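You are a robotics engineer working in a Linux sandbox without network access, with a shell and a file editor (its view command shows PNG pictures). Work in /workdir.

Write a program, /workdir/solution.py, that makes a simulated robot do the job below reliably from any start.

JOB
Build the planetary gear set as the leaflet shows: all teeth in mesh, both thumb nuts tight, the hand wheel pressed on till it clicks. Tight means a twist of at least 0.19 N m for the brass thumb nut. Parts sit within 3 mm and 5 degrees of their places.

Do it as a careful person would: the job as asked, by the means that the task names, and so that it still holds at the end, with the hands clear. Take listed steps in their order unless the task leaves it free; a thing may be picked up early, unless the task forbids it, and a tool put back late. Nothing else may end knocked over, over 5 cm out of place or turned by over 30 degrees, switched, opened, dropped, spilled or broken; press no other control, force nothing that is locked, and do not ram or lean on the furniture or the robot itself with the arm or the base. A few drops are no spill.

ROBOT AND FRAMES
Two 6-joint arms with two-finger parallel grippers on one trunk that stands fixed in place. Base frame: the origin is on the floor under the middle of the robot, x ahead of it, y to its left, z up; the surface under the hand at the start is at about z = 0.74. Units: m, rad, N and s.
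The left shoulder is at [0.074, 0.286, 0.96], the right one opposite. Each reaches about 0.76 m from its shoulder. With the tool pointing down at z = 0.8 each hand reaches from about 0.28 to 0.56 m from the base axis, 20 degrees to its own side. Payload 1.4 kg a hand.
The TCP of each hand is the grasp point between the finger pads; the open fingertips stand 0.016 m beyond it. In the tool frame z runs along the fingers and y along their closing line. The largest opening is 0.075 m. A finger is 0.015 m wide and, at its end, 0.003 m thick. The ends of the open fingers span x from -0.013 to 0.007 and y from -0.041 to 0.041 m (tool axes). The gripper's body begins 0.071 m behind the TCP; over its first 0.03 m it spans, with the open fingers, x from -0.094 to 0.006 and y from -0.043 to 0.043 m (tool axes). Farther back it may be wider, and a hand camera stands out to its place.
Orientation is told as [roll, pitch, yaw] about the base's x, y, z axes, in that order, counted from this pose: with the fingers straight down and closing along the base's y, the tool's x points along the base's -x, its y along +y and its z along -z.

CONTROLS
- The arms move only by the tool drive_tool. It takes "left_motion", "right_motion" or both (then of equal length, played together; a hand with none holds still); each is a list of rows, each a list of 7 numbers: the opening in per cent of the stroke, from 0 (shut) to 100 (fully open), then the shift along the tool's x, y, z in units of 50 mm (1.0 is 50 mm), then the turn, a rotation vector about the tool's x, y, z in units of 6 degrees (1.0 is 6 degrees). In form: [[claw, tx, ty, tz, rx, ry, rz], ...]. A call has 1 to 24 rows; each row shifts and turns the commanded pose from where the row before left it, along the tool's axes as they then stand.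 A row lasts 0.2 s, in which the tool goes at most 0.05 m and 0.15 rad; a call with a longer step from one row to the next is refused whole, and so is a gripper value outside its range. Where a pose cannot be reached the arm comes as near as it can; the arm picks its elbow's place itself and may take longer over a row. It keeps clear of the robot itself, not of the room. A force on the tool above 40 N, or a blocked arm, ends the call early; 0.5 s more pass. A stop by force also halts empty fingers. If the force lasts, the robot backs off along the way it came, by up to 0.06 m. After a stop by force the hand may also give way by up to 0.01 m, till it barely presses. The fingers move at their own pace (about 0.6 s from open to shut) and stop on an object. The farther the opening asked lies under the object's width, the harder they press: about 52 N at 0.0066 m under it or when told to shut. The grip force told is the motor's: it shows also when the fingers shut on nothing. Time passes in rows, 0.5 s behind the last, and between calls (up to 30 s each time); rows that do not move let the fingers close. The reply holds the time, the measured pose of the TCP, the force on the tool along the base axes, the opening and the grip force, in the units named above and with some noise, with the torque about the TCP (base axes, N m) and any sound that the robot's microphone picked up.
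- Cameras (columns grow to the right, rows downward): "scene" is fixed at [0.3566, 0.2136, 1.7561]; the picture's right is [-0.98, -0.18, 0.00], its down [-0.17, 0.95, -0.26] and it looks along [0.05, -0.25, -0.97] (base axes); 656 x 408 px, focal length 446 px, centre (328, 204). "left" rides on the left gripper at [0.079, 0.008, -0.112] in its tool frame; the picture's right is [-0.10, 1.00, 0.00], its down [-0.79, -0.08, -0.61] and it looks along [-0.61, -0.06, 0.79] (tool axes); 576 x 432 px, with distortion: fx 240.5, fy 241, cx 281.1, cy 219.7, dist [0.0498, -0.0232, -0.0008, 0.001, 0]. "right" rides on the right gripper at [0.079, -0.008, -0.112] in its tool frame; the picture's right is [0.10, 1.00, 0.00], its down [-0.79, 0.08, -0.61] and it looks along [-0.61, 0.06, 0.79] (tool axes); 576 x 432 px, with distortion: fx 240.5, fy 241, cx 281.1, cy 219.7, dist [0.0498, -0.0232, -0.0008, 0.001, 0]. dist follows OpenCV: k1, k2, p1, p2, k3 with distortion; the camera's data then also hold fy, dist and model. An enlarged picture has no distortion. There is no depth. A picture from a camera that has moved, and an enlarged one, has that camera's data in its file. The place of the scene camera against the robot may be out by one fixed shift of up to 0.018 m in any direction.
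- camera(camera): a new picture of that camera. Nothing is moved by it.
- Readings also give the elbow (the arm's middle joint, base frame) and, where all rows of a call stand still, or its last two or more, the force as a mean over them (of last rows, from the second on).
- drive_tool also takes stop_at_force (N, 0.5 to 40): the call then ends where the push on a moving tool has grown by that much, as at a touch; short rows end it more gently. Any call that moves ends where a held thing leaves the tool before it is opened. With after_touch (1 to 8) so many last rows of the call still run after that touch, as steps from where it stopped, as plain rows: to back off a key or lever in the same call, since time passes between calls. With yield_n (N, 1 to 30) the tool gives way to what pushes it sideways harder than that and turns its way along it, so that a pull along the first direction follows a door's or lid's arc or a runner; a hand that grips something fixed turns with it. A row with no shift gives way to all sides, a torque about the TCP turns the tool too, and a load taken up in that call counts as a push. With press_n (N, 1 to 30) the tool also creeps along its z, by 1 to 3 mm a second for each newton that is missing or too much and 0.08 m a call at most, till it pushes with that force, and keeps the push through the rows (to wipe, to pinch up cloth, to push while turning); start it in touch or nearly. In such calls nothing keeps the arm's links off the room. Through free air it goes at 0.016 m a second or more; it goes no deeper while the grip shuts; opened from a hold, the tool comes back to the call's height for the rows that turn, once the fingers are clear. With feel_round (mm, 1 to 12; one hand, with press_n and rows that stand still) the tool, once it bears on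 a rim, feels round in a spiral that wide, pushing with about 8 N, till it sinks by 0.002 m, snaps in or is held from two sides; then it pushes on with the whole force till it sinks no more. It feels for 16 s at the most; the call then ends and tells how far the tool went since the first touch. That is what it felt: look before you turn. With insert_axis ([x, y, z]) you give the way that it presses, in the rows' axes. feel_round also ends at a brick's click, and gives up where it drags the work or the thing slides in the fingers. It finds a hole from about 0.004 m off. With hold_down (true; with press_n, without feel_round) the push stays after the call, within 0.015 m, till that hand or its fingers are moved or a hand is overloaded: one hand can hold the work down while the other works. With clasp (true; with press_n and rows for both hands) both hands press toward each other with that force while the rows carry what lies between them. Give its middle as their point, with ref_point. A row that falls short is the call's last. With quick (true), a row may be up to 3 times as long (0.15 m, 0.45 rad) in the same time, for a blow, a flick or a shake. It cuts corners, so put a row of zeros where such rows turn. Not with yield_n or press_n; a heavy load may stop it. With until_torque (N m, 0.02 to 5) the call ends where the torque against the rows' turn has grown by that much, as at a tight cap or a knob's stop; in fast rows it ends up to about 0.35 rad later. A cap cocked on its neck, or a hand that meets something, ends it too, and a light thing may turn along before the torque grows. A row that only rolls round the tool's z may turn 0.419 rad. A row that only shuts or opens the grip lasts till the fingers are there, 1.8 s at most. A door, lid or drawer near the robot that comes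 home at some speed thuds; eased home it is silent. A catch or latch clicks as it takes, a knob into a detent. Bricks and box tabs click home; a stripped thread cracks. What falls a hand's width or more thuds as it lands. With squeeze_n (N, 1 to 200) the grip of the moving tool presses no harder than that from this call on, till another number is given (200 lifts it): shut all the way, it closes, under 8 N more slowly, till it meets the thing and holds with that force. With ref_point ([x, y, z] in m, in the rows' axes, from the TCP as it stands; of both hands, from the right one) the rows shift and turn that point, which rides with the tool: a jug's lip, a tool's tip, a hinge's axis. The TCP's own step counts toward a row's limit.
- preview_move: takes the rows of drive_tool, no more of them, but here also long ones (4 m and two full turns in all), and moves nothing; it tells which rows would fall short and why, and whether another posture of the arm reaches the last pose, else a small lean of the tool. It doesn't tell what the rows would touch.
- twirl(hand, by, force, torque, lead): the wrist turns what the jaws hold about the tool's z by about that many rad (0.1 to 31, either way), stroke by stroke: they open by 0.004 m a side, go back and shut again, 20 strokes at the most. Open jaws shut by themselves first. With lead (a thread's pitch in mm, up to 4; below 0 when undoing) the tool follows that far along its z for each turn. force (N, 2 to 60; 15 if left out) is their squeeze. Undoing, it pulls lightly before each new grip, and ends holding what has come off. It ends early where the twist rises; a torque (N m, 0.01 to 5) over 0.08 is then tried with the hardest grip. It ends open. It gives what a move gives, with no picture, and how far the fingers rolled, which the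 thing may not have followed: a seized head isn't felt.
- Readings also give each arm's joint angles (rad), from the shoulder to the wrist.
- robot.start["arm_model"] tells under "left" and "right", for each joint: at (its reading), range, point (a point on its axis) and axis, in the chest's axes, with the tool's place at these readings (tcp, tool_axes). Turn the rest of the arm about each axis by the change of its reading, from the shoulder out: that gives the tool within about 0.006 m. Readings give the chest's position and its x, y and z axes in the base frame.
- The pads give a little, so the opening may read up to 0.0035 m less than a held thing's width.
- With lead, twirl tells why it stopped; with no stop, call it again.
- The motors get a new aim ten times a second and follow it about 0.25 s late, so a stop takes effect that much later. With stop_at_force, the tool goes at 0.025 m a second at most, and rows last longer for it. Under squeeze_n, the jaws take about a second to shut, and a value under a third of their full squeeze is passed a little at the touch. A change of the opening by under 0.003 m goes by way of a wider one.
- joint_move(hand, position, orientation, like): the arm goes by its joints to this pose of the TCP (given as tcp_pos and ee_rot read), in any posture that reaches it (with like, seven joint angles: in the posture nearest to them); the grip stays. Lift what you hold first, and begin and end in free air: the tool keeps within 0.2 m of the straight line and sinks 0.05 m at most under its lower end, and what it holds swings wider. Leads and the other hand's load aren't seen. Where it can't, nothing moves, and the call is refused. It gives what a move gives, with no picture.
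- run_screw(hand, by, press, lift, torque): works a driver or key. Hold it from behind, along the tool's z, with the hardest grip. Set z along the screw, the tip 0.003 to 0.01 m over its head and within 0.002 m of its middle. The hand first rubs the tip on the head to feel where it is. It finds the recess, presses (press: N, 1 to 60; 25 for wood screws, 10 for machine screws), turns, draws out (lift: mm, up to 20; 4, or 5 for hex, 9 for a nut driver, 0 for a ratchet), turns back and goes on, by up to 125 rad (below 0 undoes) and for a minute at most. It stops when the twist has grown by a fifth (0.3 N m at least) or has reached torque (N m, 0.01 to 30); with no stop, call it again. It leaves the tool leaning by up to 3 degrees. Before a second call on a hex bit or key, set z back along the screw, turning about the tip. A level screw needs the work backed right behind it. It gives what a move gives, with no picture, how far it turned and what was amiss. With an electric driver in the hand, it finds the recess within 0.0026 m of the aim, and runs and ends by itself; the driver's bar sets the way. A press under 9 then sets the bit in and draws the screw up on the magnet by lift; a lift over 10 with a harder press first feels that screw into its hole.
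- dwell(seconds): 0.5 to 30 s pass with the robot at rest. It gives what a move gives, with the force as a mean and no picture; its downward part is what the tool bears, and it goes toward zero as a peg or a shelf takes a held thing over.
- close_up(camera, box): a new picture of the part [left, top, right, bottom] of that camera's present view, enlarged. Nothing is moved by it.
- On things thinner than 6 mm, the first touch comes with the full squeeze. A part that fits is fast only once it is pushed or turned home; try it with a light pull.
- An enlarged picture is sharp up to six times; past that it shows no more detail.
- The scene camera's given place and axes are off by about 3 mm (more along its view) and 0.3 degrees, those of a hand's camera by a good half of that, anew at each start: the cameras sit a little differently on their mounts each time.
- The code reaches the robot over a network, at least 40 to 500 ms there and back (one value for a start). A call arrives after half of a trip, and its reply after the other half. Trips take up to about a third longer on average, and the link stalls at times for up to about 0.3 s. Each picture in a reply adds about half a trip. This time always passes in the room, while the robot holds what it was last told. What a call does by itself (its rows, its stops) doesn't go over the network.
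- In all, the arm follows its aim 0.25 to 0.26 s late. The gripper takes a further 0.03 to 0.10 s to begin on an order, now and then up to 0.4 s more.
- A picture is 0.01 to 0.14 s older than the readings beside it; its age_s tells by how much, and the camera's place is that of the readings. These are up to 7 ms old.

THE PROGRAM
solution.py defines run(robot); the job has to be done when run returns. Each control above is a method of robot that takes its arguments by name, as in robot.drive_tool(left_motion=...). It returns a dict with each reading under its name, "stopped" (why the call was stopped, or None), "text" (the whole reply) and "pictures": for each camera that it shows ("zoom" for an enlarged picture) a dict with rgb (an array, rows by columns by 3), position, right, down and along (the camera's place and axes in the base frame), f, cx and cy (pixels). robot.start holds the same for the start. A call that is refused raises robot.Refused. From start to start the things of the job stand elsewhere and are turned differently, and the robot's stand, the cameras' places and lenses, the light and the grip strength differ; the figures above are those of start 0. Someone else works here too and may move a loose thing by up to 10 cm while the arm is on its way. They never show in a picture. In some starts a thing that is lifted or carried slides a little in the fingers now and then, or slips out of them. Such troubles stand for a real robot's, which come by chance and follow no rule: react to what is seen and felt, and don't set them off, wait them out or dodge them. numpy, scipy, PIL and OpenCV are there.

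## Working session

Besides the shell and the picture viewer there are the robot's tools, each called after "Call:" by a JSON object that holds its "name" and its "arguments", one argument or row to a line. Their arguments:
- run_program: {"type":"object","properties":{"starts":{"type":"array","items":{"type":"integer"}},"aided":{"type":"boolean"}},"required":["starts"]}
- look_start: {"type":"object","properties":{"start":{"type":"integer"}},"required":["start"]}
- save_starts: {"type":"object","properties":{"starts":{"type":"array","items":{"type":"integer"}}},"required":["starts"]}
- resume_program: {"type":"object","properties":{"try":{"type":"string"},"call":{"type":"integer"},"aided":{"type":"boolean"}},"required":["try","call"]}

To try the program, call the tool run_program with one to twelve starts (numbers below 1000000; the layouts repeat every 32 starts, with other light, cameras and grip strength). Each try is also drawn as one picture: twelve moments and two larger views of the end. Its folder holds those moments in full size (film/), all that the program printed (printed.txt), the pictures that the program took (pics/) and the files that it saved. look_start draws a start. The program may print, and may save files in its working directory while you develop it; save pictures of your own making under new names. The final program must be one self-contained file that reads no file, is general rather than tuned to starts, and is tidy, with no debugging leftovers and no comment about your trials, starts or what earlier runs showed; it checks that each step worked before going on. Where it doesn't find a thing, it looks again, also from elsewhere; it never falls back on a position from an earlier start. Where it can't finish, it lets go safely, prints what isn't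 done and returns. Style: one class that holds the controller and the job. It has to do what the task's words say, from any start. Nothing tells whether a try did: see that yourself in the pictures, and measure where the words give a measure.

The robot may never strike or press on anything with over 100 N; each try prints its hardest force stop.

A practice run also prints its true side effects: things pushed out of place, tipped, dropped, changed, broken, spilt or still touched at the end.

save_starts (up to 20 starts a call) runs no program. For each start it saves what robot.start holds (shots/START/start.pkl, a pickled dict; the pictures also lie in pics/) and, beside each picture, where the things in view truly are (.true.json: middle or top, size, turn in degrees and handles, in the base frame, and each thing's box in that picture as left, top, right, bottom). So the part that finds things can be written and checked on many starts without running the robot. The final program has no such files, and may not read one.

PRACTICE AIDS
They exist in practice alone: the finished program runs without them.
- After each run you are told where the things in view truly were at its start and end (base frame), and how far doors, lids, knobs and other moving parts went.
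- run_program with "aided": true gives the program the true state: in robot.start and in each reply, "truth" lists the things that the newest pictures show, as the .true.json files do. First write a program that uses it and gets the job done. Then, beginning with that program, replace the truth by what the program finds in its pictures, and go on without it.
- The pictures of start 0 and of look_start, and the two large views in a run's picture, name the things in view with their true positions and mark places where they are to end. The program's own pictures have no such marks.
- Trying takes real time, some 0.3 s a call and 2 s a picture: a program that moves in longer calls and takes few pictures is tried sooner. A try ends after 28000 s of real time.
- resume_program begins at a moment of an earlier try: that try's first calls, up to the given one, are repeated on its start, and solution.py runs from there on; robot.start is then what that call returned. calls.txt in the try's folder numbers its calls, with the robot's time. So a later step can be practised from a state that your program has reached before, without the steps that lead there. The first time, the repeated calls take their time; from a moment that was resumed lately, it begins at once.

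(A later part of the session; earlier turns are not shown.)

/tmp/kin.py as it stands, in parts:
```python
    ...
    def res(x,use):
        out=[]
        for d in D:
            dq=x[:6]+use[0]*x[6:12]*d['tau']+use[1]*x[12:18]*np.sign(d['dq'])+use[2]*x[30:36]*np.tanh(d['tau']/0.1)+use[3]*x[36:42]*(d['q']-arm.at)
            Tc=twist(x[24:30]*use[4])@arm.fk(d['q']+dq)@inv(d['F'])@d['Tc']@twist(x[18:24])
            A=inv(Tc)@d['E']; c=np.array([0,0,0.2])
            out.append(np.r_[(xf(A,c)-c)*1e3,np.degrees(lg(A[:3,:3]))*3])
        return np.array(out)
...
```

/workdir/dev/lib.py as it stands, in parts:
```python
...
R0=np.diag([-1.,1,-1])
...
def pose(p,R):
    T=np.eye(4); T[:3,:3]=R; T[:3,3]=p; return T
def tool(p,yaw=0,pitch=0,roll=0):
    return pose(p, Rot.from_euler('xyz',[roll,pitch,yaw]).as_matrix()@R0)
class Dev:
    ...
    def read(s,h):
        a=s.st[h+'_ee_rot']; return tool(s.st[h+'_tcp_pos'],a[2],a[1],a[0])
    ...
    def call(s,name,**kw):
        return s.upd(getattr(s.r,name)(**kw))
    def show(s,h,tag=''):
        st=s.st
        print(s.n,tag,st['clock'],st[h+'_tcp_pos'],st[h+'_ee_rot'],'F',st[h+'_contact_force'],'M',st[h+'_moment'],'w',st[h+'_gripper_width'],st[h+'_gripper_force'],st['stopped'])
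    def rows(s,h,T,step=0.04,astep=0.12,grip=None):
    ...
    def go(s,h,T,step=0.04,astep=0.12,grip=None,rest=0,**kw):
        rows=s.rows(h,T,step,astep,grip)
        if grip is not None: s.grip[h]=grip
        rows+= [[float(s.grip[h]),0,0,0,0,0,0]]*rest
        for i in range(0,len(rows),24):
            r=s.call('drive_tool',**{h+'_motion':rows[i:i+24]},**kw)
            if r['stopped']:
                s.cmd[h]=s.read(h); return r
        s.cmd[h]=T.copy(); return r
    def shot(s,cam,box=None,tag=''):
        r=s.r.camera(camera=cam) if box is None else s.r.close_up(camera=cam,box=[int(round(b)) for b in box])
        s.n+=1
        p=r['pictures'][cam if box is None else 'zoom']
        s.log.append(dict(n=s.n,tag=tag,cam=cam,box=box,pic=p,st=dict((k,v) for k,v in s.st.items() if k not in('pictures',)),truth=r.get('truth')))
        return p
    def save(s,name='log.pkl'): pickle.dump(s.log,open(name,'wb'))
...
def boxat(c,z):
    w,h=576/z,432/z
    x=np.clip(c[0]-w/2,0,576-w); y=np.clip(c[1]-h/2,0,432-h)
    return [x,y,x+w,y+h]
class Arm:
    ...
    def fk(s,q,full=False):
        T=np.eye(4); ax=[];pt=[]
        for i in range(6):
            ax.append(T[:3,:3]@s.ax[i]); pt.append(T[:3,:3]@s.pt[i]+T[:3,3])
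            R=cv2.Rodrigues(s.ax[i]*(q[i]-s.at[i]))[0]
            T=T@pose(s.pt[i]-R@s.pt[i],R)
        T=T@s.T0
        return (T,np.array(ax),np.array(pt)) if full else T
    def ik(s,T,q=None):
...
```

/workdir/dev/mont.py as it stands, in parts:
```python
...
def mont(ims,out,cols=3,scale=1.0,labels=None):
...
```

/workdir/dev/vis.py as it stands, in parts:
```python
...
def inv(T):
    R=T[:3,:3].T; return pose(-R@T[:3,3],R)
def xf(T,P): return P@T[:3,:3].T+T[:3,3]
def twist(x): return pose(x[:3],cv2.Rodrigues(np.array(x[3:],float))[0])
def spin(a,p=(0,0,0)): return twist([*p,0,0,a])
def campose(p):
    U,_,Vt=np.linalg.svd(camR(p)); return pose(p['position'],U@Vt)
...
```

```bash
cd /workdir; cat >> /tmp/kin.py <<'EOF'
    use=[0,0,0,0,1]
    r=least_squares(lambda x:np.r_[res(x,use).ravel(),x/pr*0.5],np.zeros(42),loss='soft_l1',x_scale=pr)
    pickle.dump(r.x,open(f'/workdir/dev/cal0_{h}.pkl','wb'))
EOF
python3 /tmp/kin.py >/dev/null
cat > dev/cal0.py <<'EOF'
from vis import *
class Cal(Dev):
    def __init__(s,robot):
        Dev.__init__(s,robot); s.arm={h:Arm(robot.start['arm_model'][h]) for h in('left','right')}
        s.x={h:pickle.load(open(f'/workdir/dev/cal0_{h}.pkl','rb')) for h in s.arm}
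    def corr(s,h,q):
        x=s.x[h]; a=s.arm[h]; return twist(x[24:30])@a.fk(q+x[:6])@inv(a.fk(q))
    def q(s,h): return np.array(s.st[h+'_joint angles'])[Arm.IDX]
    def true(s,h): return s.corr(h,s.q(h))@s.read(h)
    def tocmd(s,h,T):
        x=s.x[h]; a=s.arm[h]; q,e=a.ik(inv(twist(x[24:30]))@T,s.q(h))
        if e>1e-3: print('ik fail',e)
        return a.fk(q-x[:6])
    def to(s,h,T,**kw): return s.go(h,s.tocmd(h,T),**kw)
    def snap(s,h,X,half,tag=''):
        x=s.x[h]; M=pose([0.079,0.008*(1 if h=='left' else -1),-0.112],np.array([[-0.0975*(1 if h=='left' else -1),-0.7867,-0.6096],[0.9952,-0.0766*(1 if h=='left' else -1),-0.0604*(1 if h=='left' else -1)],[0.0008,-0.6126,0.7904]]))
        Xc=xf(inv(s.true(h)@M),np.array(X)); u=Xc[:2]/Xc[2]; u=u*(1+0.05*(u@u))*240.5+[281,220]
        z=np.clip(216/(half/Xc[2]*240.5),1,6)
        p=s.shot(h,boxat(u,z),tag)
        p['T']=s.corr(h,s.q(h))@campose(p)@twist(x[18:24]); s.log[-1]['X']=X
        s.log[-1]['tools']={k:s.true(k) for k in s.arm}
        return p
EOF
cat > solution.py <<'EOF'
import sys; sys.path.insert(0,'/workdir/dev')
from cal0 import *
def run(robot):
    d=Cal(robot)
    d.go('left',tool([0.3,0.3,0.95]))
    def look(h,X,kind,half,views):
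        X=np.array(X)
        for yaw,pitch,back,hgt in views:
            P=d.true(h); P[2,3]=0.87; d.to(h,P)
            off=Rot.from_euler('z',yaw).apply([-back,0,hgt])
            d.to(h,tool([*(X+off)[:2],0.87],yaw,pitch))
            d.to(h,tool(X+off,yaw,pitch),rest=4)
            d.snap(h,X,half,kind)
    V=[(0,0,0.0,0.035),(0.7,0.35,-0.0,0.04),(-0.5,-0.45,0.03,0.04),(0.3,0,-0.06,0.04)]
    look('right',[0.426,-0.295,0.752],'planet',0.024,V)
    look('right',[0.527,-0.269,0.748],'wheel',0.026,[(0,0,0.02,0.035),(0.9,0.3,0.03,0.05),(-0.3,-0.45,0.03,0.04)])
    look('right',[0.573,-0.335,0.747],'nut',0.016,[(0,0,0.04,0.035),(1.5,0.0,0.0,0.04),(0,-0.45,0.03,0.04)])
    look('right',[0.32,-0.161,0.744],'bridge',0.08,[(0,0,0.0,0.06),(0,0,-0.05,0.07),(0,-0.4,0.0,0.08),(1.5,0,-0.05,0.14)])
    d.go('right',tool([0.3,-0.3,0.95]))
    look('left',[0.441,0.101,0.764],'sun',0.03,[(0,0,0.0,0.05),(-0.7,0.35,-0.0,0.06),(0.5,-0.45,0.03,0.06),(-0.3,0,-0.06,0.06)])
    look('left',[0.445,0.32,0.754],'sleeve',0.02,V[:3])
    look('left',[0.582,0.19,0.751],'ring',0.065,[(0,-0.3,0.02,0.07),(0,-0.5,0.08,0.07),(-1.6,0,0.0,0.08)])
    d.to('left',tool([0.3,0.3,0.95],-0.5))
    d.to('right',tool([0.36,-0.12,0.88],0),grip=30,rest=3)
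    d.to('left',tool([0.36,0.07,0.96],-1.57,-0.8),rest=2)
    d.snap('left',[0.385,-0.12,0.92],0.07,'finger')
    d.to('right',tool([0.36,-0.12,0.88],-1.4),rest=2)
    d.snap('left',[0.36,-0.12,0.92],0.07,'finger')
    d.to('left',tool([0.3,0.3,0.95],0))
    d.save()
    # plate: grip one pin and pull
    TP=spin(np.radians(70),[0.478,-0.077,0.74]); X=xf(TP,np.array([-0.0255,0.0255,0.033]))
    d.to('right',tool(X+[0,0,0.1],0.4),grip=30)
    d.to('right',tool(X+[0,0,0.03],0.4),rest=3); d.snap('right',X,0.05)
    d.to('right',tool(X+[0,0,0.0],0.4),step=0.01,rest=3); d.show('right'); d.snap('right',X,0.05)
    d.go('right',d.cmd['right'],grip=0,rest=3); d.show('right'); d.snap('right',X,0.05)
    for i in range(1,9):
        d.to('right',tool(X+[0.0,-0.008*i,0.0],0.4),step=0.004,rest=1); d.show('right')
        if d.st['stopped']: break
    d.snap('right',X,0.08)
    d.go('right',d.cmd['right'],grip=30,rest=3); P=d.true('right'); P[2,3]+=0.1; d.to('right',P)
    d.save()
EOF
```

```text
(no output)
```

Call:
{"name": "run_program", "arguments": {
  "starts": [0],
  "aided": true
}}

```text
start 0: the program ran to its end; ended at 171 s after 123 calls; force stops 0; side effects: none; picture: runs/006_start0/film.png
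truly, at the start (base frame, m): gear plate middle [0.478, -0.077, 0.77], turned 70.0 degrees; sun gear middle [0.441, 0.101, 0.764], turned 158.0 degrees; planet gear middle [0.426, -0.295, 0.752], turned -76.0 degrees; planet gear middle [0.641, -0.191, 0.752], turned -30.0 degrees; planet gear middle [0.346, -0.325, 0.752], turned -142.0 degrees; planet gear middle [0.668, -0.292, 0.752], turned -38.0 degrees; ring gear middle [0.582, 0.19, 0.751], turned 152.0 degrees; spacer sleeve middle [0.445, 0.32, 0.754], turned 40.0 degrees; spacer sleeve middle [0.382, 0.163, 0.754], turned 104.0 degrees; gear bridge middle [0.32, -0.161, 0.744], turned -83.0 degrees; brass thumb nut middle [0.573, -0.335, 0.747], turned -37.0 degrees; brass thumb nut middle [0.627, -0.117, 0.747], turned -166.0 degrees; hand wheel middle [0.527, -0.269, 0.748], turned -8.0 degrees
truly, at the end (base frame, m): gear plate middle [0.479, -0.077, 0.77], turned 70.0 degrees; sun gear middle [0.45, 0.168, 0.764], turned 147.0 degrees; planet gear middle [0.411, -0.215, 0.752], turned -80.0 degrees; planet gear middle [0.641, -0.191, 0.752], turned -30.0 degrees; planet gear middle [0.346, -0.325, 0.752], turned -142.0 degrees; planet gear middle [0.668, -0.292, 0.752], turned -38.0 degrees; ring gear middle [0.52, 0.224, 0.751], turned 160.0 degrees; spacer sleeve middle [0.445, 0.32, 0.754], turned 40.0 degrees; spacer sleeve middle [0.382, 0.163, 0.754], turned 104.0 degrees; gear bridge middle [0.32, -0.161, 0.744], turned -83.0 degrees; brass thumb nut middle [0.573, -0.335, 0.747], turned -37.0 degrees; brass thumb nut middle [0.627, -0.117, 0.747], turned -166.0 degrees; hand wheel middle [0.527, -0.269, 0.748], turned -8.0 degrees; gear set leaflet middle [0.842, -0.138, 0.873], turned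 -95.0 degrees
ik fail 0.12346340172878695
ik fail 0.047868639857393924
ik fail 0.050204694072657666
ik fail 0.06459297274683866
ik fail 0.13076704999103098
ik fail 0.11421228295658467
ik fail 0.1290511868711712
ik fail 0.07836490692631286
ik fail 0.13899504942513766
ik fail 0.09380060136681768
ik fail 0.057510861213996574
ik fail 0.004932589306772274
ik fail 0.0057791821886703275
ik fail 0.11125275139594634
ik fail 0.09515989570590581
109  155.3 [0.5153, -0.0517, 0.8257] [0.102, -0.07, -0.628] F [-0.1, -0.1, -0.1] M [0.0, 0.0, -0.02] w 0.0224 0.1 None
111  156.9 [0.5152, -0.0525, 0.8248] [0.101, -0.068, -0.628] F [-1.5, 0.2, -1.2] M [-0.01, 0.02, 0.0] w 0.0 39.9 None
113  158.2 [0.5066, -0.0568, 0.815] [0.089, -0.061, -0.628] F [1.0, 1.2, -0.9] M [0.01, 0.03, -0.01] w 0.0 40.0 None
114  159.3 [0.4997, -0.0605, 0.8156] [0.091, -0.063, -0.626] F [1.5, 0.5, -0.5] M [0.02, -0.03, 0.0] w 0.0 40.2 None
115  160.5 [0.493, -0.0638, 0.8144] [0.09, -0.065, -0.626] F [1.4, -0.1, -0.9] M [-0.03, 0.0, -0.01] w 0.0 40.1 None
116  161.7 [0.4865, -0.0673, 0.813] [0.091, -0.063, -0.625] F [0.8, 0.2, 0.3] M [-0.01, -0.01, 0.0] w 0.0 40.1 None
117  162.8 [0.4795, -0.0705, 0.8121] [0.091, -0.065, -0.625] F [1.0, 1.0, -0.6] M [-0.02, 0.02, 0.03] w 0.0 39.9 None
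118  164.0 [0.4727, -0.0746, 0.8112] [0.096, -0.061, -0.627] F [1.1, -0.1, -0.4] M [-0.01, 0.01, -0.02] w 0.0 40.3 None
119  165.1 [0.4658, -0.079, 0.8101] [0.096, -0.061, -0.627] F [-0.6, 1.0, 0.1] M [-0.04, 0.0, 0.0] w 0.0 40.4 None
120  166.3 [0.4586, -0.0826, 0.8089] [0.096, -0.061, -0.627] F [0.3, 1.5, -0.6] M [-0.01, 0.01, 0.02] w 0.0 39.8 None
```

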